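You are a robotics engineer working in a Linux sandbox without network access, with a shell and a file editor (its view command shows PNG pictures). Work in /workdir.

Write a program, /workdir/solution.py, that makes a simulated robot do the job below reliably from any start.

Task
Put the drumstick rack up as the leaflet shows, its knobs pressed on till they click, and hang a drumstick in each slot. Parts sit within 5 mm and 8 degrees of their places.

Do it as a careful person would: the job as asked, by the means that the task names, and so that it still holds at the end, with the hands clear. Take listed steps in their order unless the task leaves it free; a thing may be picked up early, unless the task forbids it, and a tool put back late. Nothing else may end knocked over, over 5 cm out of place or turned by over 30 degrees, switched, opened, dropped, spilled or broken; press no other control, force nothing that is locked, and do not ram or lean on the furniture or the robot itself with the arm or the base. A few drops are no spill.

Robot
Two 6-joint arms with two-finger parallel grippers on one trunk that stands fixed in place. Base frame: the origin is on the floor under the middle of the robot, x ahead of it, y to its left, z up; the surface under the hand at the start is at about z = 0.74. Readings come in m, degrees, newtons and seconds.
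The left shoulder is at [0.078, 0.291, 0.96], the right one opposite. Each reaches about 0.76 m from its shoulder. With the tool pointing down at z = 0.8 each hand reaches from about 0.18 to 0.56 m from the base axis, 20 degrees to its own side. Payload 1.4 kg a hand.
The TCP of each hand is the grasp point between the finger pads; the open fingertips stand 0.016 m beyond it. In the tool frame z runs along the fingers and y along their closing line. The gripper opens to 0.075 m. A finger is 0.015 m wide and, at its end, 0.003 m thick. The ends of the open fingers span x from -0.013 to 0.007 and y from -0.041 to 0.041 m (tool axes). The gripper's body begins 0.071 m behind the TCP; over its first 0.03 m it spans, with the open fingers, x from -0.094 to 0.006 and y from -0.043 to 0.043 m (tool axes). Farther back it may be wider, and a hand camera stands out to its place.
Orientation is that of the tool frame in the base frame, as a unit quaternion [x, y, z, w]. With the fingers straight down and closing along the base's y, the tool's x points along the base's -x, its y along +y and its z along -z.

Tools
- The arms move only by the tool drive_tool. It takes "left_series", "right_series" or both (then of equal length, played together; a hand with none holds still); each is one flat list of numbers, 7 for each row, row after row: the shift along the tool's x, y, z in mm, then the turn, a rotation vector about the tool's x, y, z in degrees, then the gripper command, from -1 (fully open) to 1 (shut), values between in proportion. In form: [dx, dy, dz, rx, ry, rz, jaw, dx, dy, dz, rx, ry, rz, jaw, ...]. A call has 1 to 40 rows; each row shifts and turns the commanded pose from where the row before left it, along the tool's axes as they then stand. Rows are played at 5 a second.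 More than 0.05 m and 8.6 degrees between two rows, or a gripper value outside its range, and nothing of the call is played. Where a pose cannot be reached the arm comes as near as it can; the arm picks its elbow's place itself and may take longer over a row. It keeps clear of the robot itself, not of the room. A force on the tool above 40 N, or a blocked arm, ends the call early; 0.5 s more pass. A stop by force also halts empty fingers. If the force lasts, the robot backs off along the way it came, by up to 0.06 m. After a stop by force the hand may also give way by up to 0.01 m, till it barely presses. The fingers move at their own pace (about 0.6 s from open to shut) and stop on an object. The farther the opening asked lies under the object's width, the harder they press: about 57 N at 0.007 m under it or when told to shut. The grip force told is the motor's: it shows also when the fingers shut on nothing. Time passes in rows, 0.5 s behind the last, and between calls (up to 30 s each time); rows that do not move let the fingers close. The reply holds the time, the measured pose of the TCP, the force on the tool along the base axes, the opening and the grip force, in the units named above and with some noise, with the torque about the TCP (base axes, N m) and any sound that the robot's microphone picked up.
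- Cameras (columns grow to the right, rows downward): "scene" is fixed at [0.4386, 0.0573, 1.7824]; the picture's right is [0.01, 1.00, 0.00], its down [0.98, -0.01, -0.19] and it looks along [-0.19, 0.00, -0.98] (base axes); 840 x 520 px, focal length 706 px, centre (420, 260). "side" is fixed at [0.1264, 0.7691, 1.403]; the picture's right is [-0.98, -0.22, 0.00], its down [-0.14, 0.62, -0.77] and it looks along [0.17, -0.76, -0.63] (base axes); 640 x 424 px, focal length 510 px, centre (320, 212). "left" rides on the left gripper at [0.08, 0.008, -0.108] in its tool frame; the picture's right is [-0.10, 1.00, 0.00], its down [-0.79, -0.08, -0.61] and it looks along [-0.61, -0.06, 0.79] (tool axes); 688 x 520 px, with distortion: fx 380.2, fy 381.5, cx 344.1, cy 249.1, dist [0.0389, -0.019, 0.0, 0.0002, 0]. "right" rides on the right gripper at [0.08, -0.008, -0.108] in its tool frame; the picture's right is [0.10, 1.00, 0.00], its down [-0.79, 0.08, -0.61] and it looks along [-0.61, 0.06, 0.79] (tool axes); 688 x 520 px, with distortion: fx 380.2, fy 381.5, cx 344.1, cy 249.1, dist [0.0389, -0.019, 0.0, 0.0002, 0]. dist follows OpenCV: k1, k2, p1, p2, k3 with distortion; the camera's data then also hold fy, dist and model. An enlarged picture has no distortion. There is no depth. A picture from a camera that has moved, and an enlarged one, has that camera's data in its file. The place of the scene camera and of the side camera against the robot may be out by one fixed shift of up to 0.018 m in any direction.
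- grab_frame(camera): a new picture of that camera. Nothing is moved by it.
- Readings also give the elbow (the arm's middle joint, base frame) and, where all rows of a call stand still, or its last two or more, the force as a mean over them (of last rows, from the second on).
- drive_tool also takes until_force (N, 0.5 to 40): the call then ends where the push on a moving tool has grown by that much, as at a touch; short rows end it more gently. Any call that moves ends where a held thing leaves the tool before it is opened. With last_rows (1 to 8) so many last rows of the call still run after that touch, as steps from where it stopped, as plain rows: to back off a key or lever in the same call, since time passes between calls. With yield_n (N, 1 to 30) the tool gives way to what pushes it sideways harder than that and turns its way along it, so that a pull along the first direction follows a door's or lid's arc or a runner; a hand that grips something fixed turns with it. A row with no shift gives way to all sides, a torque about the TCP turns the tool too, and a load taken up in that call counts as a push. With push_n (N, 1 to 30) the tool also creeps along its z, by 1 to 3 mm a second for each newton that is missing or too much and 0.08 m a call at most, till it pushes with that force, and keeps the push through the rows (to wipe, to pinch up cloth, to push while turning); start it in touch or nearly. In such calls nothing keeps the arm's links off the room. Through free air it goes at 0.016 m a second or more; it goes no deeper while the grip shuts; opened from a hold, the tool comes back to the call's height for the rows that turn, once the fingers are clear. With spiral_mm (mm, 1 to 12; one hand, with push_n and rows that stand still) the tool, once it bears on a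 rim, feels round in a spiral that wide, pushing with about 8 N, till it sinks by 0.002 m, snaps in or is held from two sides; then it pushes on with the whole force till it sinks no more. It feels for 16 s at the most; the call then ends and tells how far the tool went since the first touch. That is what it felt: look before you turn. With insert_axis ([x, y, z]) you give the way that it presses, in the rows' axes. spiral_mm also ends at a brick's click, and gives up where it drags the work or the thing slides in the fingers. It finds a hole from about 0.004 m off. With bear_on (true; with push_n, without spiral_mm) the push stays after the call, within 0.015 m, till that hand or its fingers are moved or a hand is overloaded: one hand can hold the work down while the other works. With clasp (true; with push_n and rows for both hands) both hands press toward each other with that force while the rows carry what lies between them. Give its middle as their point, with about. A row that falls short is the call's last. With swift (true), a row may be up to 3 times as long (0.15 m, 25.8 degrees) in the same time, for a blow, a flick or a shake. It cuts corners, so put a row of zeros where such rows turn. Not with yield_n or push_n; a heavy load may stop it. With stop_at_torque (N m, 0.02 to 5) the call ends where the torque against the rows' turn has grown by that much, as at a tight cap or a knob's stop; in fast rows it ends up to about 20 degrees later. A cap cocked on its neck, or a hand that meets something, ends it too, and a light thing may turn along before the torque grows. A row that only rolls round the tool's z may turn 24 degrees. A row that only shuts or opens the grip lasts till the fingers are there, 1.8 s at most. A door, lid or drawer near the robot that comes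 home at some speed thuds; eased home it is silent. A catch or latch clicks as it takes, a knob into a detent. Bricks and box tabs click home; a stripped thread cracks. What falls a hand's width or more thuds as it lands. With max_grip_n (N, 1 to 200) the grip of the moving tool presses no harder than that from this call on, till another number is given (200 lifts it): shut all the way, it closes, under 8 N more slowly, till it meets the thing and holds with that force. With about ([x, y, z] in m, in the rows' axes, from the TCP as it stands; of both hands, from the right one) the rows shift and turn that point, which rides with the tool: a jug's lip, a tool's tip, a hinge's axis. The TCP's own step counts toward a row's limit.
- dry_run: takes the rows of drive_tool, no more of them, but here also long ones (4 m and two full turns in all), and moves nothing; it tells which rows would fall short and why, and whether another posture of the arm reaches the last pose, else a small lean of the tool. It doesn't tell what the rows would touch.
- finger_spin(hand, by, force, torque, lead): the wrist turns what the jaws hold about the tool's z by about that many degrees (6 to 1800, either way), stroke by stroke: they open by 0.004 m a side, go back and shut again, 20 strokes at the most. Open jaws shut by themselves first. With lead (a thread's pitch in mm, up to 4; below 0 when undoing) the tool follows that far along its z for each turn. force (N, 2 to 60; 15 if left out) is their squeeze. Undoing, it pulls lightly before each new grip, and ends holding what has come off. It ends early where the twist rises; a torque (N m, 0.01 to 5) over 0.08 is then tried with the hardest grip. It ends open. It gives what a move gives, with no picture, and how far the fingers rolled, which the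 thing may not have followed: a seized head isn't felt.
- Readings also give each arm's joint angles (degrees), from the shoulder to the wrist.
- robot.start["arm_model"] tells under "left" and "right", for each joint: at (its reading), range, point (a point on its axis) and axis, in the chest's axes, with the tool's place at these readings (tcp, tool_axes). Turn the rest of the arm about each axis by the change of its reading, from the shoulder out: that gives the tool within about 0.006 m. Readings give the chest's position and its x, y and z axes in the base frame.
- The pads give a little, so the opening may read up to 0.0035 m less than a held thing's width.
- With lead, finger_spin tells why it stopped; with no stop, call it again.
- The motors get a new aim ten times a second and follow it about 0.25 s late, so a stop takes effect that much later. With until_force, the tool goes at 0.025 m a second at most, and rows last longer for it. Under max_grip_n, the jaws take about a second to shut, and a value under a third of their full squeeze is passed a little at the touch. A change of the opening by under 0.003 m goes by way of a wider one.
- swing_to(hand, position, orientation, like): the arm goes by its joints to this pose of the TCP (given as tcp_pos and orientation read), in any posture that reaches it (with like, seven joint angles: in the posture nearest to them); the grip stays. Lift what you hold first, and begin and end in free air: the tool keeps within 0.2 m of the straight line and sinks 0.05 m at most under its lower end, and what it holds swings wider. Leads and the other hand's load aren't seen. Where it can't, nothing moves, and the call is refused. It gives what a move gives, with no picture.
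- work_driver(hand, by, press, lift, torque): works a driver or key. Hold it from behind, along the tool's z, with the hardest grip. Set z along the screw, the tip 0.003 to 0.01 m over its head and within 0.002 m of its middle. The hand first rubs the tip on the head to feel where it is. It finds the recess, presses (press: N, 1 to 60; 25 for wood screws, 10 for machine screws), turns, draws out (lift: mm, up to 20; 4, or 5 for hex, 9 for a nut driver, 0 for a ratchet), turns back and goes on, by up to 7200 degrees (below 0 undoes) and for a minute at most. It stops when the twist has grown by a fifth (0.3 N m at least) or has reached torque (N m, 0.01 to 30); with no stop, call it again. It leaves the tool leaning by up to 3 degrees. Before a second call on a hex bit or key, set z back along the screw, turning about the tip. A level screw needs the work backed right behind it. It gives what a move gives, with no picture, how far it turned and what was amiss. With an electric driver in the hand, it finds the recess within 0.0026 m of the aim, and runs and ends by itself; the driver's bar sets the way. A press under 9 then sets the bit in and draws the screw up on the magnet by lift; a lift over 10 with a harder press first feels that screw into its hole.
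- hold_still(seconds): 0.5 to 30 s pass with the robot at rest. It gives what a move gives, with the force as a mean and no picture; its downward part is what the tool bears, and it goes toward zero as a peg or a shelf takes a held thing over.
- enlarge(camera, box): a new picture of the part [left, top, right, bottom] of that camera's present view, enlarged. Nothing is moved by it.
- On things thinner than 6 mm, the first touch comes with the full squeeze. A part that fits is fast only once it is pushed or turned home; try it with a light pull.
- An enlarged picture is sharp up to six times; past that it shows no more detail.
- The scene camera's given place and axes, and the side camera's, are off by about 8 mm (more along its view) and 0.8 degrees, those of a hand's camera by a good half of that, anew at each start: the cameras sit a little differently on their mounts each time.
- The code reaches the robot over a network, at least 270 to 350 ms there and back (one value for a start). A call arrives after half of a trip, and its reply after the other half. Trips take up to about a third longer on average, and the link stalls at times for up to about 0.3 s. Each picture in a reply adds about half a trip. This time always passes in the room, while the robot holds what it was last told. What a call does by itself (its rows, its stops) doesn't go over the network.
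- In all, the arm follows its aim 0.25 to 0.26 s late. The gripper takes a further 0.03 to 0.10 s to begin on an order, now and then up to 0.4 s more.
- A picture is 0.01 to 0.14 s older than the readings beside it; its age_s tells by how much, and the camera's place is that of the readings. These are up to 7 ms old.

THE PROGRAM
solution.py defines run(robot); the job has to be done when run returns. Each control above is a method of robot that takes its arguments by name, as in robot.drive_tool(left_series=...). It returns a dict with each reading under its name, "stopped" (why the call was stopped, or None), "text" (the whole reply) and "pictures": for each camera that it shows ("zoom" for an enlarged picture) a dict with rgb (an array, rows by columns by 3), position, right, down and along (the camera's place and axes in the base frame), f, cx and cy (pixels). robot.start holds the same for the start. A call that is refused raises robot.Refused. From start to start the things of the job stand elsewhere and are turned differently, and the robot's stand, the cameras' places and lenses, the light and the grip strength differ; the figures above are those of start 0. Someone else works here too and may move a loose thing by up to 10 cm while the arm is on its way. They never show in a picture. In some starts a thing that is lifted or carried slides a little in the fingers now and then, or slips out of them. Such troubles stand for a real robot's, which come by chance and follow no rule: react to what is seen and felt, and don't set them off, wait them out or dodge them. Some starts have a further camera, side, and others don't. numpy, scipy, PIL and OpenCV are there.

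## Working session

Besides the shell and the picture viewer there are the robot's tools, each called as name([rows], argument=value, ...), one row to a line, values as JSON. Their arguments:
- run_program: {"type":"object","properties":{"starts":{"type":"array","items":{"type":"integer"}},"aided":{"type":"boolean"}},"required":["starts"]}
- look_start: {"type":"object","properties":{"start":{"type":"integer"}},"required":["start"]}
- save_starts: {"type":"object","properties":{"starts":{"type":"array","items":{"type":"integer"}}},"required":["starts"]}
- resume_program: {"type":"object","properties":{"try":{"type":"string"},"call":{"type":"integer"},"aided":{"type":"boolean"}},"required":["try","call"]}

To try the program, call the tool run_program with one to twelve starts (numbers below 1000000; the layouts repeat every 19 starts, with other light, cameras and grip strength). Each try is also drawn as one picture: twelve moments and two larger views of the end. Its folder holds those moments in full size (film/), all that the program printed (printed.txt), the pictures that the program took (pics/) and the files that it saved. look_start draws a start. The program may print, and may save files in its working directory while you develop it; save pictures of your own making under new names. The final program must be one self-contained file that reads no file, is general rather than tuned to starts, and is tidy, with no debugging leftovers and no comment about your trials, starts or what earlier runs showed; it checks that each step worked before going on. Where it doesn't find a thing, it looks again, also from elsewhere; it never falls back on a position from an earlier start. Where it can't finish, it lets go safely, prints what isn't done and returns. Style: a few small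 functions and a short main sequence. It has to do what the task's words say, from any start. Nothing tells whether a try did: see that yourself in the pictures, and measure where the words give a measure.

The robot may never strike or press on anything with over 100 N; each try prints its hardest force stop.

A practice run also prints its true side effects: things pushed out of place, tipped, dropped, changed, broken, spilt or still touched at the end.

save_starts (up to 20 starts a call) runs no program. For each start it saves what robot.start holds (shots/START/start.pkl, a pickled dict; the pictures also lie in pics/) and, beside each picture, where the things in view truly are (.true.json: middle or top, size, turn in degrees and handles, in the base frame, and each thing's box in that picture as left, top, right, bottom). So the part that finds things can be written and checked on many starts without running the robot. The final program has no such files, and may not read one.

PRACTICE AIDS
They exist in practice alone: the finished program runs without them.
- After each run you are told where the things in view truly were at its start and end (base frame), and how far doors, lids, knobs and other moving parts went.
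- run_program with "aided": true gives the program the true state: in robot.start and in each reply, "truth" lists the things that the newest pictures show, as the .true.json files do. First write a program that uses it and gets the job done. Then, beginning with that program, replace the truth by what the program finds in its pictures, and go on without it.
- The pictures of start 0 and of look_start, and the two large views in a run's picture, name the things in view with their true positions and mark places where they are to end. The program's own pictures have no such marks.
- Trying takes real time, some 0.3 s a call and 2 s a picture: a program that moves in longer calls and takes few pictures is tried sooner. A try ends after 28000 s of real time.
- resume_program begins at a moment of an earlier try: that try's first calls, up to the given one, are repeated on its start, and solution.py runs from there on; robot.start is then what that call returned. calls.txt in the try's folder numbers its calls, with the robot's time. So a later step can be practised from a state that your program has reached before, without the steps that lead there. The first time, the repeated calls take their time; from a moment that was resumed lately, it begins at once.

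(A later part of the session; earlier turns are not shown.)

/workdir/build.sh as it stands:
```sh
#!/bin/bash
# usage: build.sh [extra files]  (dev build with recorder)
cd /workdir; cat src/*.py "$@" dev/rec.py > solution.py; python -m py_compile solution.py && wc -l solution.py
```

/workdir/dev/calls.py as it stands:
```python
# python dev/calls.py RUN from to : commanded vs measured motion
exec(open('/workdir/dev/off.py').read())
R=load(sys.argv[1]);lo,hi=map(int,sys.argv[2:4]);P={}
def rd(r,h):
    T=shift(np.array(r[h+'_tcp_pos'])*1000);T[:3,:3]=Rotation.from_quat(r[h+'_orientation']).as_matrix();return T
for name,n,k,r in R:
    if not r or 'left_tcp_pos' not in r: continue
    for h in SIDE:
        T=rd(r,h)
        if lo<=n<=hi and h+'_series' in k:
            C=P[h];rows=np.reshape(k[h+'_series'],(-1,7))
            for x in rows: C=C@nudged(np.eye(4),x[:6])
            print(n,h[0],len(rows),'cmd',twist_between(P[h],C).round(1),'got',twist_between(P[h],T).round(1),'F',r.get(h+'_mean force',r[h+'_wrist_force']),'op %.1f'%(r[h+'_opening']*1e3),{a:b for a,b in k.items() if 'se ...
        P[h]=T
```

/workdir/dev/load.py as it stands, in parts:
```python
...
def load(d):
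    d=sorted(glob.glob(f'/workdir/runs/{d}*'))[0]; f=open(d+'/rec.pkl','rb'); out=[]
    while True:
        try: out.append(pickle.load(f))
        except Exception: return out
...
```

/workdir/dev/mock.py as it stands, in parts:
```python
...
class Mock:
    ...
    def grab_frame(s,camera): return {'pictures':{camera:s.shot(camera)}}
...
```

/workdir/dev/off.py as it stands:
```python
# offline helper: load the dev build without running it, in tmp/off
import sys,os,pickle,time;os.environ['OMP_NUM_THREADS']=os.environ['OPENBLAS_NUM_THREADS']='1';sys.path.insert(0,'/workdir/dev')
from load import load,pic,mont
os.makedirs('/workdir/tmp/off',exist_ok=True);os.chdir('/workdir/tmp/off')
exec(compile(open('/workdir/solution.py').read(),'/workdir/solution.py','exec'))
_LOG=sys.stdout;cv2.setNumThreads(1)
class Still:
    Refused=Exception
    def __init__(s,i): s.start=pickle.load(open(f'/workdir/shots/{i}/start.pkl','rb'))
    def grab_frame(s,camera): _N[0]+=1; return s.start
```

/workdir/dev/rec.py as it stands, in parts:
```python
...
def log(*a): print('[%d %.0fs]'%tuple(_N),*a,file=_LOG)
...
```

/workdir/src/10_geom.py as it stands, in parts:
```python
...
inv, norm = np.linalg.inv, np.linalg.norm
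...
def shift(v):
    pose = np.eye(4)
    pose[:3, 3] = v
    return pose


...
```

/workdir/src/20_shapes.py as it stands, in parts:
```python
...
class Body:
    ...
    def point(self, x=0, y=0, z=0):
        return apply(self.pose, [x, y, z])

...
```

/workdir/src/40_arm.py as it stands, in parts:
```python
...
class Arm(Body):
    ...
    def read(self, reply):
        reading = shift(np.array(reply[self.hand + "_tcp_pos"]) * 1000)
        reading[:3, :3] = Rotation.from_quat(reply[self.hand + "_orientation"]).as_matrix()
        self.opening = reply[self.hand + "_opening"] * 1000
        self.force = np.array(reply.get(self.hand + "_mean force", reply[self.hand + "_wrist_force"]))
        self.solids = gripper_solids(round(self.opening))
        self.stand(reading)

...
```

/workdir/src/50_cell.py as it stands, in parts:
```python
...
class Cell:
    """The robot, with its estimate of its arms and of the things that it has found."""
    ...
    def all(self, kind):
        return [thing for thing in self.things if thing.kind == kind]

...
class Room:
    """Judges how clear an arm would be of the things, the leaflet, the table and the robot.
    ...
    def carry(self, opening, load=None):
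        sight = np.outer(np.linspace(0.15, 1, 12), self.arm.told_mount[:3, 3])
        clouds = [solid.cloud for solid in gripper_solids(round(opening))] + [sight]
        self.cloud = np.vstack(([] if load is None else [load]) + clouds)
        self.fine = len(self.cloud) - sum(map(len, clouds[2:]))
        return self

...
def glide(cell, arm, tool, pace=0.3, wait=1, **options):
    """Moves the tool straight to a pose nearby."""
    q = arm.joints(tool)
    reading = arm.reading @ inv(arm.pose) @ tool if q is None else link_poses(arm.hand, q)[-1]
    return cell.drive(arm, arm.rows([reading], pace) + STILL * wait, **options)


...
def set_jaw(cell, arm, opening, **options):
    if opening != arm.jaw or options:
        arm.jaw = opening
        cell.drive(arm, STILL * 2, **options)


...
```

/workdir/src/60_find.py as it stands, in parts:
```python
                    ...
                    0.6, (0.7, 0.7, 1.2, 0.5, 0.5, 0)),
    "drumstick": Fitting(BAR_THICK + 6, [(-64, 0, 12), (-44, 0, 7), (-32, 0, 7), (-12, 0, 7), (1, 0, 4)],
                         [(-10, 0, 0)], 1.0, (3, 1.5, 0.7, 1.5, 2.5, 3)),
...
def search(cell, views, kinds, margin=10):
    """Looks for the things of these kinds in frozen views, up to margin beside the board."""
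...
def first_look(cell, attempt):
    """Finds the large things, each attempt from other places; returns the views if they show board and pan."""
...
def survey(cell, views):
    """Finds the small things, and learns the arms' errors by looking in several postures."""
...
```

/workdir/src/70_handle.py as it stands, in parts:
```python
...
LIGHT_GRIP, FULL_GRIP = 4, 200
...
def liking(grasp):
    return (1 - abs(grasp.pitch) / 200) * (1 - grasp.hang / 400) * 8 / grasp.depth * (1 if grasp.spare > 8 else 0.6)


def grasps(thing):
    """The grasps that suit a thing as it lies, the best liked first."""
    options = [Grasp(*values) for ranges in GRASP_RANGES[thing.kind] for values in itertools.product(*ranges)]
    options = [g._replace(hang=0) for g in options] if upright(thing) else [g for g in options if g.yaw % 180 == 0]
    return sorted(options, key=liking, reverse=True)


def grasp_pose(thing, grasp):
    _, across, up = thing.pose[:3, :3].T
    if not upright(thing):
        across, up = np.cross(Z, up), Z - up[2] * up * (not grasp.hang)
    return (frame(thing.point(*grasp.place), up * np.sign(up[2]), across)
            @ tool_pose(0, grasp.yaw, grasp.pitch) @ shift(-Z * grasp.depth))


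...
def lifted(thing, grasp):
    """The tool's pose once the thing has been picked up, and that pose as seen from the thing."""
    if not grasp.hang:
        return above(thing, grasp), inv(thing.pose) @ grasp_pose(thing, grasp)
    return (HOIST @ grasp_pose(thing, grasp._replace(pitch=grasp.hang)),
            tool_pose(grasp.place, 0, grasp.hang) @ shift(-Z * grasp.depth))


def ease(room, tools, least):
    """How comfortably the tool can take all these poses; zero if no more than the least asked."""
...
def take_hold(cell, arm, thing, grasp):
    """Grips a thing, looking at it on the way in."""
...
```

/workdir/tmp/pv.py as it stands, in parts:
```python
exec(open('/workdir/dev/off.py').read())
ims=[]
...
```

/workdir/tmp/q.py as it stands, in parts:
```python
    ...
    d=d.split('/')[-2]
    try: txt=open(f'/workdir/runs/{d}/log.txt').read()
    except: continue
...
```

View /workdir/tmp/m.png

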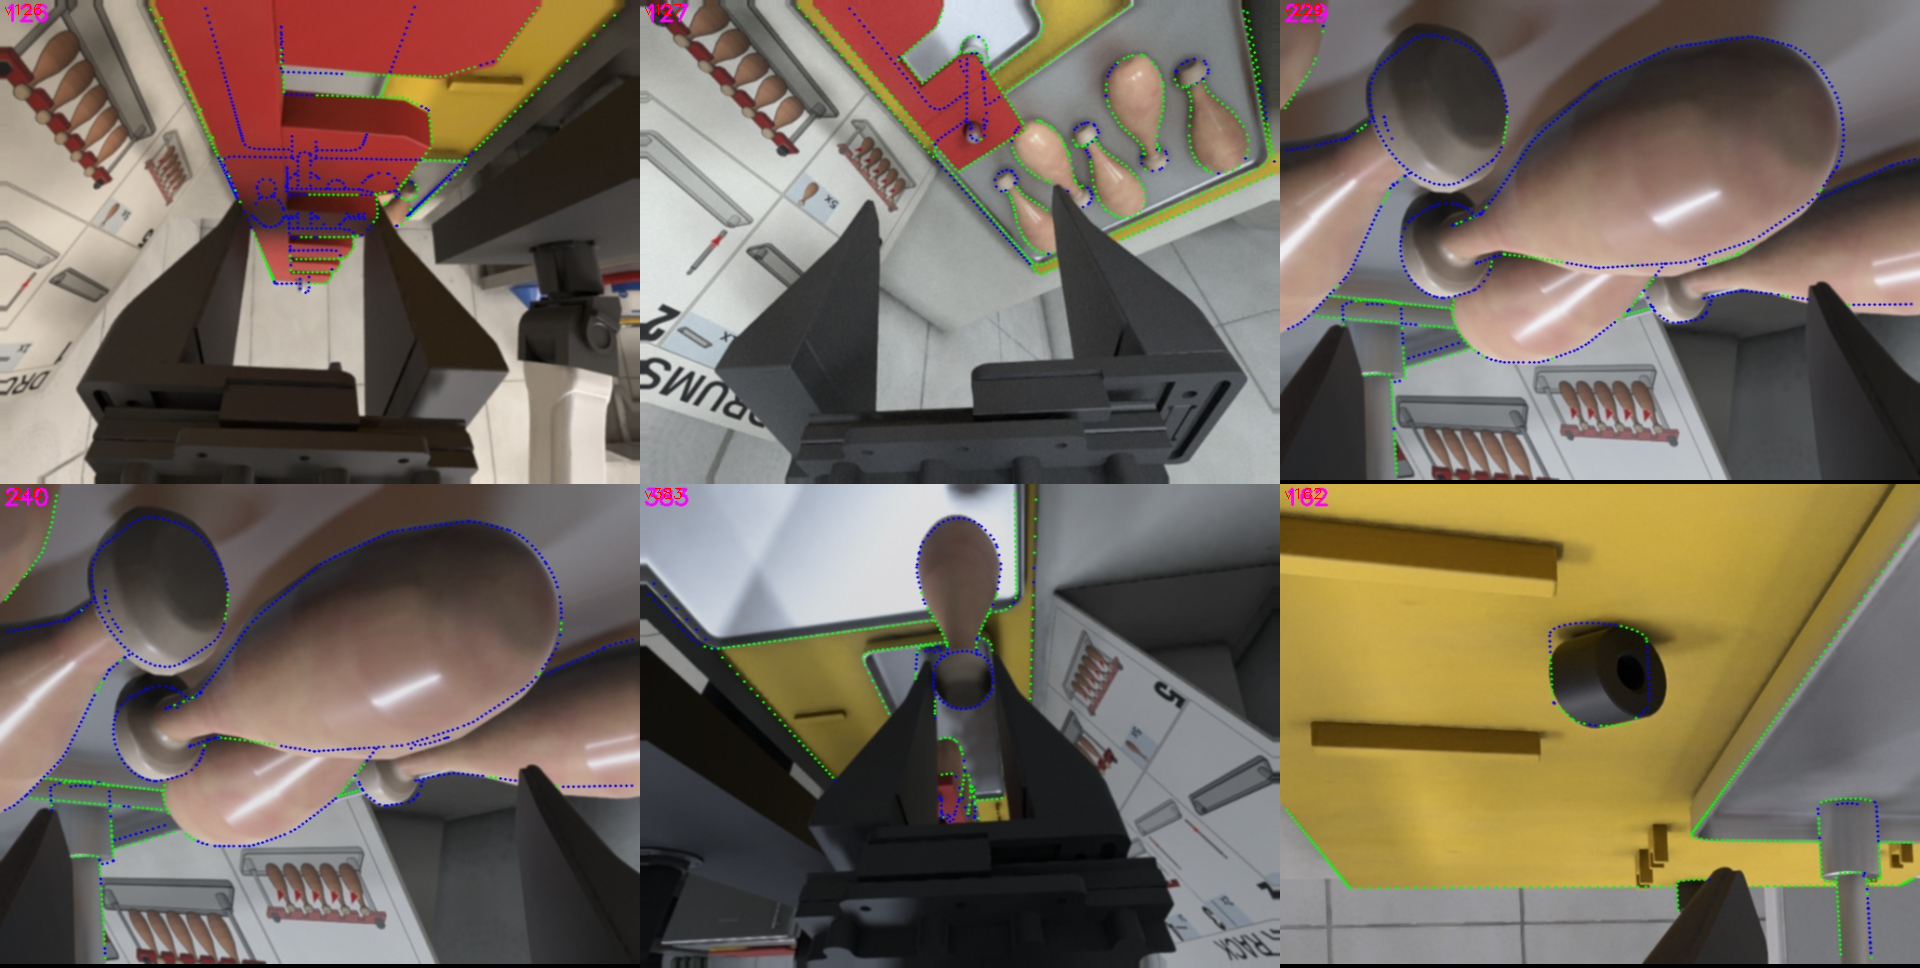

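```bash
cd /workdir; cat > tmp/ds2.py <<'EOF'
exec(open('/workdir/dev/off.py').read())
import re,glob
for d in sys.argv[1:]:
    L=open(f'/workdir/runs/{d}/log.txt').read().splitlines();g=None
    for i,l in enumerate(L):
        if '] grasp' in l and 'drumstick' in l: g=re.sub(r'\s+',' ',l.split("drumstick', array(")[1]).replace('(array([0., 0., 1.]), 24, 9,','')
        elif '] grasp' in l and 'None' not in l: g=None
        if g and '] opening' in l:
            nxt=' '.join(L[i+1:i+4]);m=re.search(r'stopped in row (\d+)',nxt);t=re.search(r'drum(\[[^]]*\]) yaw \S+ tilt (\d+) \(est \d+\) (?:drum\S* \S+ \S+ )*GRIP',nxt)
            print(d[2:].replace('start',''),l.split(' ')[0],g,'op',l.split()[3],re.sub(r'\s+',' ',L[i-1].split('grasp')[1])[:20],'DROP row '+m[1] if m else '')
EOF
python tmp/ds2.py 015_start19 015_start31 015_start4 016_start25 016_start16 016_start102 016_start103 016_start105; grep -h SETB runs/016_start{25,102}/log.txt
```

```text
5_19 [209 [329.69, 363.22, 772.17]))  0, 0, 8, 35) op 25.7  [ 0.1 -0.24 0.37 -0 
5_19 [242 [467.66, 293.79, 771.88]))  180, 0, 8, 25) op 25.7  [-0.38 -0.59 -0.21  DROP row 17
5_19 [261 [278.02, 294.83, 771.9 ]))  0, 0, 8, 25) op 25.7  [ 0.3 -0.41 0.81 -0 
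5_19 [295 [375.82, 293.93, 772.46]))  0, 0, 8, 25) op 25.7  [-0.24 0.08 -0.88 - 
5_19 [330 [411.32, 362.48, 772.08]))  0, 0, 8, 15) op 25.7  [ 0.51 0.12 -0.26 0 DROP row 17
5_19 [355 [403.07, 446.42, 780.1 ]))  0, 0, 8, 15) op 25.7  [ 0.83 0.33 -0.58 - 
5_19 [384 [467.31, 225.83, 772.18]))  0, 37, 8, 15) op 25.7  [0.27 0.37 0.42 0.2 
5_31 [220 [275.93, 344.26, 774.42]))  0, 0, 8, 25) op 25.7  [-0.18 -0.09 0.93 0 
5_31 [262 [327.56, 412.82, 774.98]))  0, 0, 8, 15) op 26.200000000000003  [-0.06 0.11 0.08 0. 
5_31 [297 [373.97, 344.3 , 774.62]))  0, 0, 8, 15) op 25.7  [-0.21 -0.01 0.15 0 
5_31 [332 [408.97, 412.72, 774.74]))  0, 0, 8, 15) op 25.9  [-0.23 -0.06 1.05 0 
5_31 [365 [465.61, 344.25, 774.53]))  0, 0, 8, 15) op 25.7  [ 0.27 0.17 0.44 -0 
5_4 [234 [326.03, 363.25, 772.26]))  0, 0, 8, 35) op 26.200000000000003  [ 0.61 0.28 0.48 0. 
5_4 [265 [274.66, 294.85, 772.13]))  0, 0, 8, 25) op 25.8  [-0.11 -0.22 -0.51  
5_4 [298 [373. , 294.65, 772.88]))  0, 0, 8, 25) op 25.8  [ 0.17 -0.75 -0.99  
5_4 [326 [408.4 , 363.34, 772.43]))  0, 0, 8, 15) op 25.7  [ 0.21 0.51 1.24 0. 
5_4 [357 [464.66, 294.71, 772.68]))  0, 0, 8, 15) op 25.7  [-0.27 -0.18 0.28 0 
6_25 [216 [278.31, 414.06, 772.89]))  0, 0, 8, 15) op 25.9  [ 0.37 -0.33 0.73 - 
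6_25 [246 [324.74, 346.2 , 771.52]))  0, 0, 8, 15) op 25.9  [ 0.2 0.35 -0.03 -0 DROP row 14
6_25 [283 [225.75, 345.8 , 771.89]))  0, 0, 8, 15) op 25.6  [-0.72 0.12 -0.09 0 DROP row 15
6_25 [302 [415.63, 345.93, 772.02]))  0, 0, 8, 15) op 25.6  [-0.06 0.26 -0.04 - 
6_25 [332 [229.91, 298.57, 772.22]))  0, 0, 8, 15) op 25.9  [-0.44 -0.17 0.88 - 
6_25 [360 [324.77, 322.77, 772.67]))  0, 12, 8, 15) op 25.6  [ 0.38 0.21 0.01 -0 
6_25 [395 [359.76, 415.33, 772.86]))  0, 0, 8, 15) op 25.6  [ 0.21 0.45 -0.79 - 
6_16 [195 [327.93, 464.02, 771.17]))  0, 0, 8, 15) op 25.7  [ 0.89 0.03 0.43 -0 
6_16 [228 [374.26, 395.78, 770.46]))  0, 0, 8, 15) op 25.7  [ 0.09 0.11 0.2 0.1 
6_16 [263 [408.83, 463.73, 772.75]))  0, 0, 8, 15) op 25.7  [0.31 0.33 0.66 0.2 
6_16 [291 [275.26, 395.79, 771.34]))  180, 0, 8, 15) op 25.7  [-0.6 0.42 -0.11 0. 
6_16 [321 [465.37, 396.11, 771.66]))  0, 0, 8, 15) op 25.7  [ 0.05 0.22 -0.76 - 
6_102 [223 [276.84, 394.53, 775.22]))  180, 0, 8, 15) op 25.7  [-0.83 -0.13 -0.26  
6_102 [259 [328.34, 463.22, 775.58]))  0, 0, 8, 15) op 26.1  [ 0.17 0.1 -0.8 -0. DROP row 17
6_102 [279 [375.66, 393.26, 776.38]))  0, 0, 8, 15) op 25.7  [ 0.33 -0.12 1.14 - 
6_102 [316 [410.46, 463.28, 775.55]))  0, 0, 8, 15) op 25.7  [-0.15 0.13 0.06 -0 DROP row 16
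6_102 [336 [335.33, 519.7 , 774.52]))  0, 0, 8, 15) op 25.7  [ 0.27 -0.27 1.19 0 
6_102 [367 [466.7 , 394.71, 776.18]))  0, 0, 8, 15) op 25.7  [-0.09 0.82 0.88 0. 
6_102 [399 [404.95, 519.94, 775.37]))  0, 0, 8, 15) op 25.7  [-0.58 -0.26 0.14 - DROP row 16
6_102 [418 [395.97, 571.63, 777.35]))  0, 0, 8, 15) op 26.1  [ 0.04 -0.4 -0.31 - 
6_103 [255 [276.39, 412.97, 769.99]))  0, 0, 8, 25) op 25.8  [ 0.25 0.76 0.55 -0 
6_103 [291 [224.9 , 344.59, 775.92]))  0, 0, 8, 15) op 25.8  [-0.25 0.04 -0.42 0 
6_103 [320 [320.65, 344.81, 773.87]))  0, 0, 8, 15) op 25.8  [-0.13 0.04 0.37 -0 
6_103 [350 [358.11, 414.15, 768.86]))  0, 0, 8, 15) op 25.8  [ 0.66 -0.31 0.76 0 
6_103 [380 [412.87, 346.09, 773.44]))  0, 0, 8, 15) op 25.8  [ 0.74 -0.52 0.39 - 
6_105 [199 [323.68, 363.28, 771.65]))  0, 0, 8, 35) op 25.7  [ 0.36 0.03 -0.9 -0 
6_105 [229 [405.22, 363.56, 771.29]))  180, 0, 8, 25) op 25.7  [-0.85 0.23 0.5 0.0 
6_105 [260 [272.25, 294.88, 769.99]))  0, 0, 8, 15) op 25.7  [ 0.53 0.08 1.01 0. 
6_105 [289 [370.62, 295.51, 771.39]))  0, 0, 8, 15) op 25.7  [-0.12 0.49 0.98 0. 
6_105 [318 [462.66, 295.7 , 770.85]))  0, 0, 8, 15) op 25.7  [0.17 0.55 0.54 0.0 
[247 641s] SETBACK the drumstick slipped out of the fingers
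[265 689s] SETBACK the drumstick is not where it should be
[284 758s] SETBACK the drumstick slipped out of the fingers
[260 653s] SETBACK the drumstick slipped out of the fingers
[317 805s] SETBACK the drumstick slipped out of the fingers
[400 1011s] SETBACK the drumstick slipped out of the fingers
```

```bash
cd /workdir; cat > tmp/x1.py <<'EOF'

def run(robot):
    global LIGHT_GRIP
    cell = Cell(robot); survey(cell, first_look(cell, 0)); arm = cell.left
    for LIGHT_GRIP, thing in zip((6, 7.5, 10, 14, 20), sorted(cell.all("drumstick"), key=lambda t: -t.point()[0])):
        room = Room(cell, arm, [thing], alone=True).carry(20)
        grasp = max((g for g in grasps(thing) if g.hang == 25), key=lambda g: liking(g) * ease(room, [lifted(thing, g)[0], grasp_pose(thing, g)], 0))
        try:
            rise = inv(grasp_pose(thing, grasp)) @ lifted(thing, grasp)[0]
            take_hold(cell, arm, thing, grasp)
            r = glide(cell, arm, arm.pose @ rise, pace=0.2, wait=3)
            set_jaw(cell, arm, 0, max_grip_n=FULL_GRIP)
            T = robot.grab_frame(camera="left")["truth"]
            print(LIGHT_GRIP, r["left_grip_force"], "tilt", [t.get("tilt") for t in T if "chicken d" in t["name"] and t["centre"][2] > .81], end="; ")
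            glide(cell, arm, shift([0, -250, 0]) @ arm.pose, pace=0.7)
        except Setback as e:
            print(LIGHT_GRIP, e, end="; ")
        arm.load = None; cell.things.remove(thing); set_jaw(cell, arm, 60)
EOF
./build.sh tmp/x1.py; cat dev/bench.py
```

```text
1786 solution.py
exec(open('/workdir/dev/ds.py').read())
DOUBT={'own':(4,.3,4,1,7,1),'helper':(3,3,3,1.2,1.2,1.2),'seated':(1.5,1.5,1.5,1,1,1),'loose':(6,6,4,2,2,3)}
def miss(v,b,true):
    P_,px,n,d=v.contour(Body(b.kind,true),b.solids[0]);Q=v.contour(b,b.solids[0],1)[1]
    if not len(Q) or not len(px): return 99
    return float(np.percentile(cKDTree(Q).query(px)[0]*d/v.f,80))
def trial(o,i,r,rng,doubt=None,scale=1):
    v,L,T=mk(o);b=T[i];true=b.pose;doubt=np.array(doubt or DOUBT[r],float)
    base=next(l.pose for l,h in zip(L[1:3],('left','right')) if h==o['cam']) if r=='own' else shift(b.middle())
    m=Body('m',nudged(np.eye(4),scale*rng.normal(0,doubt)),Body('b',base));b.parent=m;b.state=inv(base)@true
    v.shade(L+[t for t in T if t is not b]);t=time.time()
    s=align([v],[b],doubt,m);return miss(v,b,true),s,time.time()-t,v,b
def bench(kind,r,n=60,show=None,rep=1):
    C=[c for c in cases(kind,r) if c[0]['things'][c[1]][3]>.45];rng=np.random.default_rng(1);C=[C[k] for k in rng.permutation(len(C))[:n]]*rep;R=[]
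    for o,i in C:
        e,s,t,v,b=trial(o,i,r,rng);R.append((e,s,t))
        if e>1.5 and show is not None: show.append(crop(v,[b],'%s %d e%.1f m%.2f'%(o['run'][2:],o['n'],e,s)))
    e,s,t=np.array(R).T;ok=e<1.5
    print('%-9s %-6s n %3d bad %2d med %.2f | match ok %s bad %s | %.2fs'%(kind,r,len(e),(~ok).sum(),np.median(e),np.percentile(s[ok],[2,10,50]).round(2),np.sort(s[~ok])[::-1][:6].round(2),t.mean()),flush=True)
ALL=[('post',r) for r in DOUBT]+[('bar','helper'),('bar','own'),('knob','helper'),('knob','own'),('knob','loose'),('drumstick','helper'),('drumstick','own'),('drumstick','loose')]
def cam_bench(n=80,doubt=(10,10,10,3,3,3),show=None):
    rng=np.random.default_rng(2);C=[o for o in DS if o['n']<20 and o['cam']!='scene' and sum(t[3]*t[4] for t in o['things'] if t[0] in LANDMARKS)>150][:n];R=[]
    for o in C:
        v,L,T=mk(o);true=v.camera.state;pts=np.vstack([v.contour(b,b.solids[0])[0] for b in T]);px=v.project(pts)[0]
        v.shade(L[1:]);v.backdrop=v.depths
        v.camera.state=nudged(true,rng.normal(0,doubt));v.shade(T);t=time.time();B=[b for b in T if b.kind in LANDMARKS]
        s=align([v],B,doubt,v.camera);e=np.percentile(norm(v.project(pts)[0]-px,axis=1),80);R.append((e,s,time.time()-t))
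        if e>4 and show is not None: show.append(crop(v,B,'%s %d e%.1f m%.2f'%(o['run'][2:],o['n'],e,s),around=B))
    e,s,t=np.array(R).T;ok=e<4
    print('camera n %3d bad %2d med %.2f | match ok %s bad %s | %.2fs'%(len(e),(~ok).sum(),np.median(e),np.percentile(s[ok],[2,10,50]).round(2),np.sort(s[~ok])[::-1][:6].round(2),t.mean()),flush=True)
def sep(kind,r,n=50):
    C=[c for c in cases(kind,r,40,360) if c[0]['things'][c[1]][3]>.25];rng=np.random.default_rng(1);R=[]
    for o,i in [C[k] for k in rng.permutation(len(C))[:n]]:
        e,s,_,v,b=trial(o,i,r,rng);m=b.parent;m.state=np.eye(4);side=unit(np.cross(b.axis,b.point()-v.camera.point()))
        m.parent.state=shift(side*rng.choice([-1,1])*(75 if kind=='bar' else 36))@m.parent.state
        R.append((e,s,align([v],[b],DOUBT[r],m)))
    e,s,f=np.array(R).T;print('  %-9s %-6s bad %d/%d true %s false %s'%(kind,r,(e>1.5).sum(),len(e),np.percentile(s,[3,15,50]).round(2),np.percentile(f,[50,85,97]).round(2)),flush=True)
```

run_program(starts=[102,19,16,105], aided=true)

```text
start 102: the program ran to its end; ended at 191 s after 81 calls; force stops 0; side effects: none; picture: runs/017_start102/film.png
truly, at the start (base frame, m): rack post middle [0.42, -0.11, 0.77], turned -90.0 degrees; rack post middle [0.42, -0.175, 0.77], turned -90.0 degrees; slotted bar middle [0.275, 0.12, 0.766], turned -90.0 degrees; chicken drumstick middle [0.273, 0.449, 0.775], turned 3.0 degrees; chicken drumstick middle [0.324, 0.411, 0.775], turned 176.0 degrees; chicken drumstick middle [0.372, 0.449, 0.775], turned 2.0 degrees; chicken drumstick middle [0.414, 0.411, 0.775], turned -175.0 degrees; chicken drumstick middle [0.468, 0.449, 0.775], turned -2.0 degrees; post knob middle [0.331, -0.236, 0.764], turned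 -171.0 degrees; post knob middle [0.265, -0.238, 0.764], turned -52.0 degrees; steel chicken tray middle [0.37, 0.43, 0.761], turned -90.0 degrees; long yellow board middle [0.37, 0.14, 0.755], turned -90.0 degrees; drip pan middle [0.42, 0.12, 0.771], turned -90.0 degrees; drumstick rack leaflet middle [0.62, 0.14, 0.873], turned -90.0 degrees
truly, at the end (base frame, m): rack post middle [0.42, -0.11, 0.77], turned -90.0 degrees; rack post middle [0.42, -0.175, 0.77], turned -90.0 degrees; slotted bar middle [0.27, 0.12, 0.766], turned -87.0 degrees; chicken drumstick middle [0.285, 0.323, 0.781], turned -6.0 degrees; chicken drumstick middle [0.342, 0.292, 0.775], turned 172.0 degrees; chicken drumstick middle [0.338, 0.185, 0.776], turned -139.0 degrees; chicken drumstick middle [0.395, 0.257, 0.777], turned -159.0 degrees; chicken drumstick middle [0.413, 0.113, 0.776], turned -56.0 degrees; post knob middle [0.331, -0.236, 0.764], turned -171.0 degrees; post knob middle [0.265, -0.238, 0.764], turned -52.0 degrees; long yellow board middle [0.37, 0.14, 0.755], turned -90.0 degrees; drip pan middle [0.42, 0.12, 0.771], turned -90.0 degrees; steel chicken tray middle [0.37, 0.43, 0.761], turned -90.0 degrees; drumstick rack leaflet middle [0.62, 0.14, 0.873], turned -90.0 degrees; long green board middle [0.592, 0.14, 0.536], turned -90.0 degrees; steel skewer middle [0.583, -0.18, 0.551], turned -90.0 degrees
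6 6.1 tilt [11]; 7.5 8.9 tilt [10]; 10 8.4 tilt [20]; 14 8.9 tilt [6]; 20 16.7 tilt [49];

start 19: the program ran to its end; ended at 179 s after 80 calls; force stops 0; side effects: none; picture: runs/017_start19/film.png
truly, at the start (base frame, m): rack post middle [0.42, -0.21, 0.77], turned -90.0 degrees; rack post middle [0.42, -0.275, 0.77], turned -90.0 degrees; slotted bar middle [0.275, 0.02, 0.766], turned -90.0 degrees; chicken drumstick middle [0.273, 0.349, 0.775], turned 3.0 degrees; chicken drumstick middle [0.324, 0.311, 0.775], turned 176.0 degrees; chicken drumstick middle [0.372, 0.349, 0.775], turned 2.0 degrees; chicken drumstick middle [0.414, 0.311, 0.775], turned -175.0 degrees; chicken drumstick middle [0.468, 0.349, 0.775], turned -2.0 degrees; post knob middle [0.333, -0.11, 0.764], turned 165.0 degrees; post knob middle [0.254, -0.278, 0.764], turned -41.0 degrees; long yellow board middle [0.37, 0.04, 0.755], turned -90.0 degrees; drip pan middle [0.42, 0.02, 0.771], turned -90.0 degrees; steel chicken tray middle [0.37, 0.33, 0.761], turned -90.0 degrees; drumstick rack leaflet middle [0.624, 0.029, 0.873], turned -91.0 degrees
truly, at the end (base frame, m): rack post middle [0.42, -0.21, 0.77], turned -90.0 degrees; rack post middle [0.42, -0.275, 0.77], turned -90.0 degrees; slotted bar middle [0.275, 0.02, 0.766], turned -90.0 degrees; chicken drumstick middle [0.275, 0.023, 0.787], turned -1.0 degrees; chicken drumstick middle [0.327, 0.152, 0.771], turned 178.0 degrees; chicken drumstick middle [0.433, 0.004, 0.776], turned 51.0 degrees; chicken drumstick middle [0.416, 0.311, 0.775], turned -173.0 degrees; chicken drumstick middle [0.465, 0.214, 0.785], turned -8.0 degrees; post knob middle [0.333, -0.11, 0.764], turned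 165.0 degrees; post knob middle [0.254, -0.278, 0.764], turned -41.0 degrees; drip pan middle [0.42, 0.02, 0.771], turned -90.0 degrees; long yellow board middle [0.37, 0.04, 0.755], turned -90.0 degrees; drumstick rack leaflet middle [0.624, 0.029, 0.873], turned -91.0 degrees; steel chicken tray middle [0.37, 0.33, 0.761], turned -90.0 degrees
6 6.8 tilt [13]; 7.5 something is in the hand's way; 10 8.8 tilt [8]; 14 15.3 tilt [41]; 20 16.6 tilt [35];

start 16: the program ran to its end; ended at 197 s after 85 calls; force stops 0; side effects: none; picture: runs/017_start16/film.png
truly, at the start (base frame, m): rack post middle [0.42, -0.11, 0.77], turned -90.0 degrees; rack post middle [0.42, -0.175, 0.77], turned -90.0 degrees; slotted bar middle [0.275, 0.12, 0.766], turned -90.0 degrees; chicken drumstick middle [0.273, 0.449, 0.775], turned 3.0 degrees; chicken drumstick middle [0.324, 0.411, 0.775], turned 176.0 degrees; chicken drumstick middle [0.372, 0.449, 0.775], turned 2.0 degrees; chicken drumstick middle [0.414, 0.411, 0.775], turned -175.0 degrees; chicken drumstick middle [0.468, 0.449, 0.775], turned -2.0 degrees; post knob middle [0.389, -0.279, 0.764], turned -48.0 degrees; post knob middle [0.265, -0.193, 0.764], turned -80.0 degrees; long yellow board middle [0.37, 0.14, 0.755], turned -90.0 degrees; drip pan middle [0.42, 0.12, 0.771], turned -90.0 degrees; steel chicken tray middle [0.37, 0.43, 0.761], turned -90.0 degrees; drumstick rack leaflet middle [0.62, 0.14, 0.873], turned -90.0 degrees
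truly, at the end (base frame, m): rack post middle [0.42, -0.11, 0.77], turned -90.0 degrees; rack post middle [0.42, -0.175, 0.77], turned -90.0 degrees; slotted bar middle [0.275, 0.12, 0.766], turned -90.0 degrees; chicken drumstick middle [0.28, 0.291, 0.786], turned 2.0 degrees; chicken drumstick middle [0.33, 0.245, 0.771], turned 177.0 degrees; chicken drumstick middle [0.374, 0.179, 0.783], turned 3.0 degrees; chicken drumstick middle [0.407, 0.238, 0.779], turned -168.0 degrees; chicken drumstick middle [0.435, 0.096, 0.775], turned -30.0 degrees; post knob middle [0.389, -0.279, 0.764], turned -48.0 degrees; post knob middle [0.265, -0.193, 0.764], turned -80.0 degrees; drip pan middle [0.42, 0.12, 0.771], turned -90.0 degrees; long yellow board middle [0.37, 0.14, 0.755], turned -90.0 degrees; steel chicken tray middle [0.37, 0.43, 0.761], turned -90.0 degrees; drumstick rack leaflet middle [0.62, 0.14, 0.873], turned -90.0 degrees
6 6.7 tilt [17]; 7.5 9.3 tilt [23]; 10 8.9 tilt [20]; 14 11.0 tilt [15]; 20 16.5 tilt [71];

start 105: the program ran to its end; ended at 202 s after 86 calls; force stops 0; side effects: none; picture: runs/017_start105/film.png
truly, at the start (base frame, m): rack post middle [0.42, -0.211, 0.77], turned -90.0 degrees; rack post middle [0.42, -0.276, 0.77], turned -90.0 degrees; slotted bar middle [0.275, 0.02, 0.766], turned -90.0 degrees; chicken drumstick middle [0.273, 0.349, 0.775], turned 3.0 degrees; chicken drumstick middle [0.324, 0.311, 0.775], turned 176.0 degrees; chicken drumstick middle [0.372, 0.349, 0.775], turned 2.0 degrees; chicken drumstick middle [0.415, 0.311, 0.775], turned -175.0 degrees; chicken drumstick middle [0.468, 0.349, 0.775], turned -2.0 degrees; post knob middle [0.33, -0.052, 0.764], turned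 -84.0 degrees; post knob middle [0.427, -0.372, 0.764], turned 68.0 degrees; steel chicken tray middle [0.37, 0.33, 0.761], turned -90.0 degrees; long yellow board middle [0.37, 0.04, 0.755], turned -90.0 degrees; drip pan middle [0.42, 0.02, 0.771], turned -90.0 degrees; drumstick rack leaflet middle [0.62, 0.04, 0.873], turned -90.0 degrees
truly, at the end (base frame, m): rack post middle [0.42, -0.211, 0.77], turned -90.0 degrees; rack post middle [0.42, -0.276, 0.77], turned -90.0 degrees; slotted bar middle [0.275, 0.02, 0.766], turned -90.0 degrees; chicken drumstick middle [0.273, 0.038, 0.788], turned 2.0 degrees; chicken drumstick middle [0.334, 0.18, 0.817], turned 174.0 degrees; chicken drumstick middle [0.371, 0.127, 0.785], turned -2.0 degrees; chicken drumstick middle [0.401, 0.149, 0.777], turned -162.0 degrees; chicken drumstick middle [0.39, 0.028, 0.777], turned -118.0 degrees; post knob middle [0.33, -0.052, 0.764], turned -85.0 degrees; post knob middle [0.427, -0.372, 0.764], turned 68.0 degrees; drip pan middle [0.42, 0.02, 0.771], turned -90.0 degrees; long yellow board middle [0.37, 0.04, 0.755], turned -90.0 degrees; drumstick rack leaflet middle [0.62, 0.04, 0.873], turned -90.0 degrees; steel chicken tray middle [0.37, 0.33, 0.761], turned -90.0 degrees
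6 6.5 tilt [1]; 7.5 8.8 tilt [21]; 10 7.0 tilt [2]; 14 8.6 tilt [5]; 20 16.8 tilt [39, 0];
```

```bash
cd /workdir; cat > tmp/gf.py <<'EOF'
import sys;sys.path.insert(0,'/workdir/dev')
from load import load
for d in sys.argv[1:]:
    R=[r for r in load(d) if r[3]];o=[]
    for i,(name,n,k,r) in enumerate(R):
        if k.get('max_grip_n',200)<100 and r['left_opening']>.02:
            r2=R[i+1][3];T=next((x[3]['truth'] for x in R[i+2:i+5] if x[3].get('truth')),[])
            o.append('%g:%.1f>%.1f(%.1f>%.1f)t%s'%(k['max_grip_n'],r['left_grip_force'],r2['left_grip_force'],r['left_opening']*1e3,r2['left_opening']*1e3,'DROP' if r2['stopped'] else [t.get('tilt') for t in T if 'chicken d' in t['name'] and t['centre'][2]>.81 and abs(t['centre'][1]-r2['left_tcp_pos'][1])<.05]))
    print(d,'full',max(r.get('left_grip_force',0) for *_,r in R),' '.join(o))
EOF
python tmp/gf.py 015_start19 015_start31 015_start4 016_start25 016_start16 016_start102 016_start103 016_start105 017_start{102,19,16,105}; grep -B6 -A3 "opening" runs/017_start19/log.txt | head -0; python dev/calls.py 017_start19 34 46
```

```text
015_start19 full 57.3 4:6.6>6.5(25.7>25.7)t[3] 4:6.3>0.1(25.7>9.0)tDROP 4:7.3>7.1(25.7>25.7)t[6] 4:7.1>7.3(25.7>25.7)t[5] 4:7.0>0.0(25.7>10.1)tDROP 4:6.7>4.8(25.7>25.7)t[8] 4:7.8>5.6(25.7>25.7)t[7]
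015_start31 full 58.6 4:6.7>7.4(25.7>25.7)t[6] 4:7.3>4.9(26.2>26.2)t[5] 4:8.1>5.7(25.7>25.9)t[7] 4:7.6>7.4(25.9>25.9)t[9] 4:7.4>6.8(25.7>25.7)t[9]
015_start4 full 52.5 4:6.4>6.9(26.2>26.2)t[0] 4:6.3>6.5(25.8>25.7)t[2] 4:6.2>5.9(25.8>25.8)t[3] 4:6.4>6.4(25.7>25.7)t[5] 4:6.1>6.4(25.7>25.7)t[7]
016_start25 full 51.5 4:5.5>6.1(25.9>25.9)t[2] 4:6.3>0.1(25.9>10.4)tDROP 4:6.1>0.1(25.6>5.0)tDROP 4:6.6>6.6(25.6>25.6)t[5] 4:3.7>4.5(25.9>25.9)t[1] 4:6.2>6.6(25.6>25.6)t[5] 4:8.7>5.2(25.6>25.9)t[1]
016_start16 full 58.6 4:8.0>6.2(25.7>25.7)t[6] 4:6.6>6.0(25.7>25.7)t[6] 4:6.1>7.1(25.7>25.7)t[8] 4:6.7>6.8(25.7>25.7)t[15] 4:7.5>7.7(25.7>25.7)t[6]
016_start102 full 55.5 4:6.5>6.4(25.7>25.7)t[8] 4:6.2>0.1(26.1>9.2)tDROP 4:6.7>5.9(25.7>25.7)t[2] 4:5.9>0.1(25.7>10.3)tDROP 4:6.2>6.4(25.7>25.7)t[2] 4:6.5>6.8(25.7>25.7)t[4] 4:6.8>0.0(25.7>10.3)tDROP 4:3.1>2.7(26.1>26.1)t[4]
016_start103 full 57.6 4:8.1>5.5(25.8>25.8)t[1] 4:7.3>7.2(25.8>25.8)t[5] 4:6.5>6.4(25.8>25.8)t[3] 4:7.0>6.6(25.8>25.8)t[8] 4:6.9>6.5(25.8>25.8)t[2]
016_start105 full 57.3 4:6.6>6.3(25.7>25.7)t[0] 4:6.3>6.6(25.7>25.7)t[12] 4:7.3>7.3(25.7>25.7)t[9] 4:7.0>6.7(25.7>25.7)t[4] 4:6.8>7.1(25.7>25.7)t[6]
017_start102 full 54.6 6:6.7>6.1(25.7>25.7)t[11] 7.5:8.5>8.9(25.6>25.6)t[10] 10:8.9>8.4(25.7>25.6)t[20] 14:9.3>8.9(25.7>25.6)t[6] 20:16.4>16.7(25.4>25.4)t[49]
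017_start19 full 56.6 6:7.3>6.8(25.7>25.7)t[13] 10:8.8>8.8(25.7>25.7)t[8] 14:14.6>15.3(25.4>25.4)t[41] 20:16.4>16.6(25.4>25.4)t[35]
017_start16 full 57.3 6:6.2>6.7(25.7>25.7)t[17] 7.5:8.9>9.3(25.7>25.7)t[23] 10:9.5>8.9(25.7>25.7)t[20] 14:11.3>11.0(25.7>25.7)t[15] 20:16.0>16.5(25.4>25.4)t[]
017_start105 full 55.8 6:6.5>6.5(25.7>25.7)t[1] 7.5:9.9>8.8(25.7>25.7)t[21] 10:7.8>7.0(25.7>25.7)t[2] 14:8.3>8.6(25.7>25.7)t[5] 20:16.8>16.8(25.4>25.4)t[39]
34 l 2 cmd [0. 0. 0. 0. 0. 0.] got [-0.3  0.   0.1 -0.  -0.2 -0. ] F [2.65, 0.06, -0.64] op 25.0 {'max_grip_n': 200} 
36 l 9 cmd [  -1.7 -250.    -0.     0.     0.     0. ] got [  0.  -82.9   0.8   0.2  -0.1   0.1] F [-5.9, 0.8, -2.9] op 25.0 {} 
37 l 2 cmd [0. 0. 0. 0. 0. 0.] got [ 0.2 -0.1  0.1 -0.2  0.   0. ] F [-1.24, 0.7, -0.48] op 60.1 {} 
38 l 27 cmd [ -49.2  154.2  -97.9  -14.4   91.6 -147.3] got [ -49.8  154.   -97.5  -14.2   91.3 -146.8] F [-2.3, 1.0, 0.9] op 33.1 {} 
40 l 6 cmd [  0.5   1.4 -17.6  -0.    0.7  -0.4] got [  2.3   3.7 -11.2   0.9   0.5  -0.5] F [-3.89, -0.69, 10.55] op 32.8 {'until_force': 14} 
42 l 10 cmd [ -2.   -2.  -33.7  -0.9   0.2   0.1] got [ 0.6  0.4  3.   1.7 -0.7  0. ] F [0.0, -0.4, 1.5] op 33.1 {'until_force': 14} stopped in row 4 (left hand): the force on the tool changed by as much as was asked; the commanded pose now lies on the row's line, as far along as the tool got
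43 l 2 cmd [0. 0. 0. 0. 0. 0.] got [ 0.1  0.1 -0.6  0.   0.  -0.1] F [-0.8, 0.21, 1.96] op 60.1 {} 
44 l 14 cmd [-41.7 -69.9   7.5 -41.3  -1.7   0.2] got [-43.7 -69.    6.  -41.6  -1.5   0.5] F [2.2, -1.7, -0.4] op 33.1 {} 
46 l 6 cmd [  2.2  -0.9 -16.1   0.   -0.4  -0.2] got [  5.   -1.  -15.   -0.1  -0.6   0. ] F [-0.39, -0.18, 1.49] op 33.1 {'until_force': 14} 
```

```bash
cd /workdir; for r in 015_start19 016_start25 016_start102 016_start16 016_start106; do echo $r; awk '/\] opening/{k=1;o=$4} k&&/GRIP/{sub(/.*GRIP/,"");printf "%s%s ", (k==1? "\n" o : ""), $0; k++; if(k>3)k=0}' runs/$r/log.txt | tr -d ,; echo; done
```

```text
015_start19

10.9 [-0.0 0.1 -0.2 0.0 -0.1 0.1]  [-0.3 -0.1 -0.3 0.0 0.7 0.1]  [2.0 -0.2 -2.1 -0.0 -0.1 0.2] 
10.9 [-0.6 -0.0 -1.5 -0.1 -3.6 0.1]  [-0.9 -0.1 -2.2 -0.1 -3.2 0.2]  [-3.8 -0.1 -2.4 0.0 -0.3 -0.0] 
47.6 [-2.5 -0.0 -0.8 -0.0 -0.3 -0.2]  [-1.7 -0.0 0.2 0.1 1.5 -0.3]  [-1.7 0.0 0.3 0.2 1.6 -0.3] 
20.299999999999997 [-1.6 -0.2 -0.1 0.1 -0.8 -0.0]  [-1.8 -0.2 0.1 0.1 -0.3 -0.0]  [-0.4 -0.2 -1.7 -0.2 -0.7 0.1] 
20.7 [-0.4 0.0 -0.2 -0.0 0.3 -0.0]  [-0.4 0.0 -0.3 -0.0 0.3 -0.0]  [1.1 -0.1 -2.0 -0.1 -3.3 0.0] 
25.7 [0.3 0.1 0.3 -0.1 1.0 0.1]  [0.3 0.1 0.2 0.0 0.7 0.0]  [-1.3 0.1 1.2 0.2 1.7 0.2] 
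25.7 [1.3 0.0 0.3 0.5 4.3 -0.2]  [1.5 0.1 0.1 0.6 4.2 -0.2]  [0.1 0.1 1.4 0.8 4.3 0.1] 
25.7 [2.0 -0.0 1.7 0.4 3.2 -0.2]  [2.0 0.0 1.8 0.6 3.4 -0.3]  [0.2 -0.0 3.9 0.8 3.6 0.0] 
25.7 [2.4 0.4 2.4 -2.1 6.4 0.8]  [2.3 0.4 2.7 -2.2 6.8 0.9]  [-0.8 0.1 7.3 -2.2 8.1 0.8] 
25.7 [2.0 0.1 0.9 0.2 6.1 -0.0]  [2.0 0.1 1.0 0.2 6.3 -0.0]  [2.5 0.2 1.2 0.3 6.1 0.2] 
016_start25

11.2 [-0.1 0.1 -0.5 0.0 0.1 0.1]  [0.1 0.1 -0.7 0.0 0.4 -0.1]  [1.4 -0.0 -1.5 0.0 -0.2 0.0] 
11.2 [0.4 0.1 0.6 0.1 0.5 -0.3]  [0.5 0.2 0.6 0.1 0.5 -0.4]  [3.8 0.0 0.1 0.1 -0.1 -0.4] 
47.5 [-0.2 -0.0 -0.0 -0.2 0.1 -0.0]  [-0.3 -0.1 0.2 -0.3 0.1 0.0]  [-0.4 -0.0 0.3 -0.4 0.1 0.1] 
20.5 [-1.7 0.1 -1.0 -0.0 -0.9 -0.0]  [-1.8 0.1 -0.8 -0.1 -0.5 -0.0] 
20.2 [-0.3 0.0 0.9 -0.0 -2.0 -0.0]  [-0.4 0.0 1.2 -0.0 -2.2 -0.0]  [0.9 0.1 -0.7 -0.2 -2.9 0.0] 
20.9 [-1.8 0.1 -0.4 -0.0 -1.7 0.0]  [-2.0 0.1 -0.2 -0.0 -2.2 0.0]  [-0.6 -0.2 -1.9 -0.2 -2.4 -0.1] 
25.9 [0.1 0.1 0.2 0.2 1.0 0.1]  [0.0 0.1 0.4 0.2 1.6 0.1]  [-0.9 0.0 1.9 0.1 2.1 -0.1] 
25.6 [0.3 0.1 0.0 0.1 3.0 0.0]  [0.4 0.1 0.3 0.1 3.2 0.1]  [-1.2 0.2 1.9 0.4 4.3 0.3] 
25.9 [0.3 -0.0 -0.1 0.2 -2.4 -0.1]  [0.6 -0.0 -0.0 0.3 -2.2 -0.0]  [-1.4 0.2 0.7 0.5 -0.9 0.2] 
25.6 [0.9 -0.0 1.1 -0.1 3.5 0.1]  [1.0 0.0 0.9 -0.1 4.6 0.1]  [-0.2 0.1 1.9 0.1 5.2 0.3] 
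25.6 [0.7 0.0 1.1 0.2 -0.4 -0.0]  [0.6 0.0 1.0 0.3 0.7 0.0]  [-1.1 -0.0 3.2 0.2 1.4 -0.3] 
016_start102

11.0 [-0.5 0.1 -1.0 -0.0 -0.8 0.2]  [-0.5 0.1 -1.4 -0.0 -0.3 -0.0]  [0.3 -0.1 -2.6 0.0 -0.1 -0.0] 
11.0 [-0.3 0.1 -1.0 0.0 -0.9 -0.0]  [-0.3 0.1 -1.4 0.0 -0.5 -0.2]  [1.5 -0.1 -3.2 0.0 -0.1 -0.2] 
47.300000000000004 [0.0 -0.1 -0.2 -0.1 -0.1 -0.6]  [0.6 -0.2 2.0 -0.1 3.2 -0.4]  [0.4 -0.1 2.2 -0.2 3.4 -0.3] 
20.5 [-1.4 0.1 -0.6 -0.1 -0.4 -0.0]  [-1.6 0.1 -0.4 -0.2 -0.0 -0.0] 
20.5 [0.7 -0.1 1.0 0.0 -1.1 0.0]  [0.6 -0.1 1.0 0.1 -1.3 0.0]  [1.4 -0.1 0.0 0.1 -0.5 0.0] 
20.7 [-0.6 -0.0 -0.1 -0.0 -0.6 -0.0]  [-0.7 -0.0 -0.1 -0.0 -0.7 -0.0]  [-0.2 -0.1 -0.6 -0.0 0.7 -0.0] 
25.7 [2.3 -0.0 1.9 0.6 -6.3 -0.1]  [2.6 -0.1 2.0 0.7 -7.3 -0.2]  [2.0 0.0 3.3 0.8 -7.2 -0.1] 
25.7 [-0.2 -0.0 -0.1 -0.3 1.4 0.1]  [-0.1 -0.0 -0.0 -0.1 1.1 0.1]  [-1.5 -0.1 2.6 0.1 1.6 0.2] 
25.7 [0.5 0.1 0.4 -0.5 1.0 0.2]  [0.6 0.1 0.4 -0.3 0.9 0.3]  [-0.8 -0.0 2.8 -0.3 1.3 0.3] 
25.7 [0.0 0.1 0.2 -0.5 2.6 0.3]  [0.1 0.0 0.2 -0.6 2.8 0.4]  [-1.3 -0.0 2.8 -0.5 3.1 0.4] 
26.1 [0.3 -0.0 0.2 0.1 -5.3 -0.0]  [0.6 -0.0 0.0 0.2 -4.8 -0.0]  [-0.6 0.0 2.3 0.5 -4.6 0.1] 
016_start16

10.9 [-0.1 0.1 -0.5 0.0 -0.2 -0.0]  [-0.1 0.1 -0.9 0.0 0.0 0.0]  [0.4 0.1 -1.7 -0.0 0.2 -0.0] 
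10.9 [0.1 0.2 -0.7 -0.1 0.5 0.3]  [0.3 0.2 -1.3 -0.1 1.3 0.3]  [3.2 0.2 -1.5 -0.1 0.2 0.3] 
47.199999999999996 [0.7 -0.0 -0.3 -0.1 -0.0 0.0]  [0.7 -0.0 -0.3 -0.1 0.0 0.0]  [0.5 0.0 -0.0 -0.3 -0.0 0.1] 
20.7 [-1.5 -0.0 -0.4 0.0 -2.0 -0.0]  [-1.6 -0.0 -0.2 0.1 -2.1 -0.0]  [-1.4 -0.1 -0.4 -0.1 -0.4 0.0] 
20.7 [-1.0 0.1 -1.0 0.0 -0.3 -0.0]  [-1.0 0.1 -1.0 0.0 -0.5 -0.0]  [0.0 0.0 -2.2 -0.2 -0.3 -0.1] 
25.7 [1.0 0.0 0.1 -0.3 4.4 0.1]  [1.2 0.1 -0.0 -0.1 5.4 0.2]  [0.6 0.1 1.5 0.1 5.5 0.1] 
25.7 [0.2 0.0 -0.0 0.3 4.4 -0.1]  [0.2 0.0 -0.1 0.4 5.6 -0.1]  [-0.6 0.0 1.8 0.6 5.7 -0.0] 
25.7 [-0.5 0.0 -0.9 0.7 6.5 -0.2]  [-0.5 0.1 -1.0 0.8 7.3 -0.1]  [-1.6 0.0 1.4 1.1 7.5 -0.1] 
25.7 [-1.3 0.2 -0.6 -0.2 -10.0 0.0]  [0.2 0.2 1.0 0.0 -13.3 0.0]  [1.5 0.4 1.6 0.2 -14.6 0.1] 
25.7 [0.6 0.1 0.6 -0.6 4.0 0.3]  [0.7 0.1 0.5 -0.6 5.4 0.3]  [-0.8 0.0 3.5 -0.3 5.9 0.4] 
016_start106

11.0 [0.4 0.1 0.5 0.0 0.2 0.2]  [0.4 0.1 0.3 0.0 0.4 -0.0]  [1.2 0.0 -0.3 -0.0 0.0 0.1] 
11.0 [0.2 0.2 -0.3 -0.0 -0.1 0.1]  [0.3 0.2 -0.3 0.0 -0.2 -0.0]  [2.2 0.0 -2.1 0.0 0.1 -0.1] 
47.5 [-0.1 0.1 0.2 -0.1 0.1 -0.1]  [-0.1 0.1 0.2 -0.2 0.2 -0.1]  [-0.2 0.1 0.4 -0.1 0.1 -0.1] 
20.5 [0.2 0.1 1.1 -0.1 -0.8 -0.0]  [0.1 0.2 1.2 -0.2 -0.6 -0.0] 
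20.1 [-0.5 0.0 1.2 0.0 -1.4 0.0] 
20.5 [1.2 -0.2 1.5 0.0 -1.0 -0.0]  [1.4 -0.3 1.6 0.1 -0.8 -0.0]  [1.4 -0.3 1.6 0.1 -0.8 -0.0] 
19.400000000000002 [0.0 0.0 0.0 -0.0 -0.0 -0.0]  [4.2 -0.6 0.8 0.3 1.5 -0.0]  [4.9 -0.7 0.1 -0.7 -27.9 -0.3] 
```

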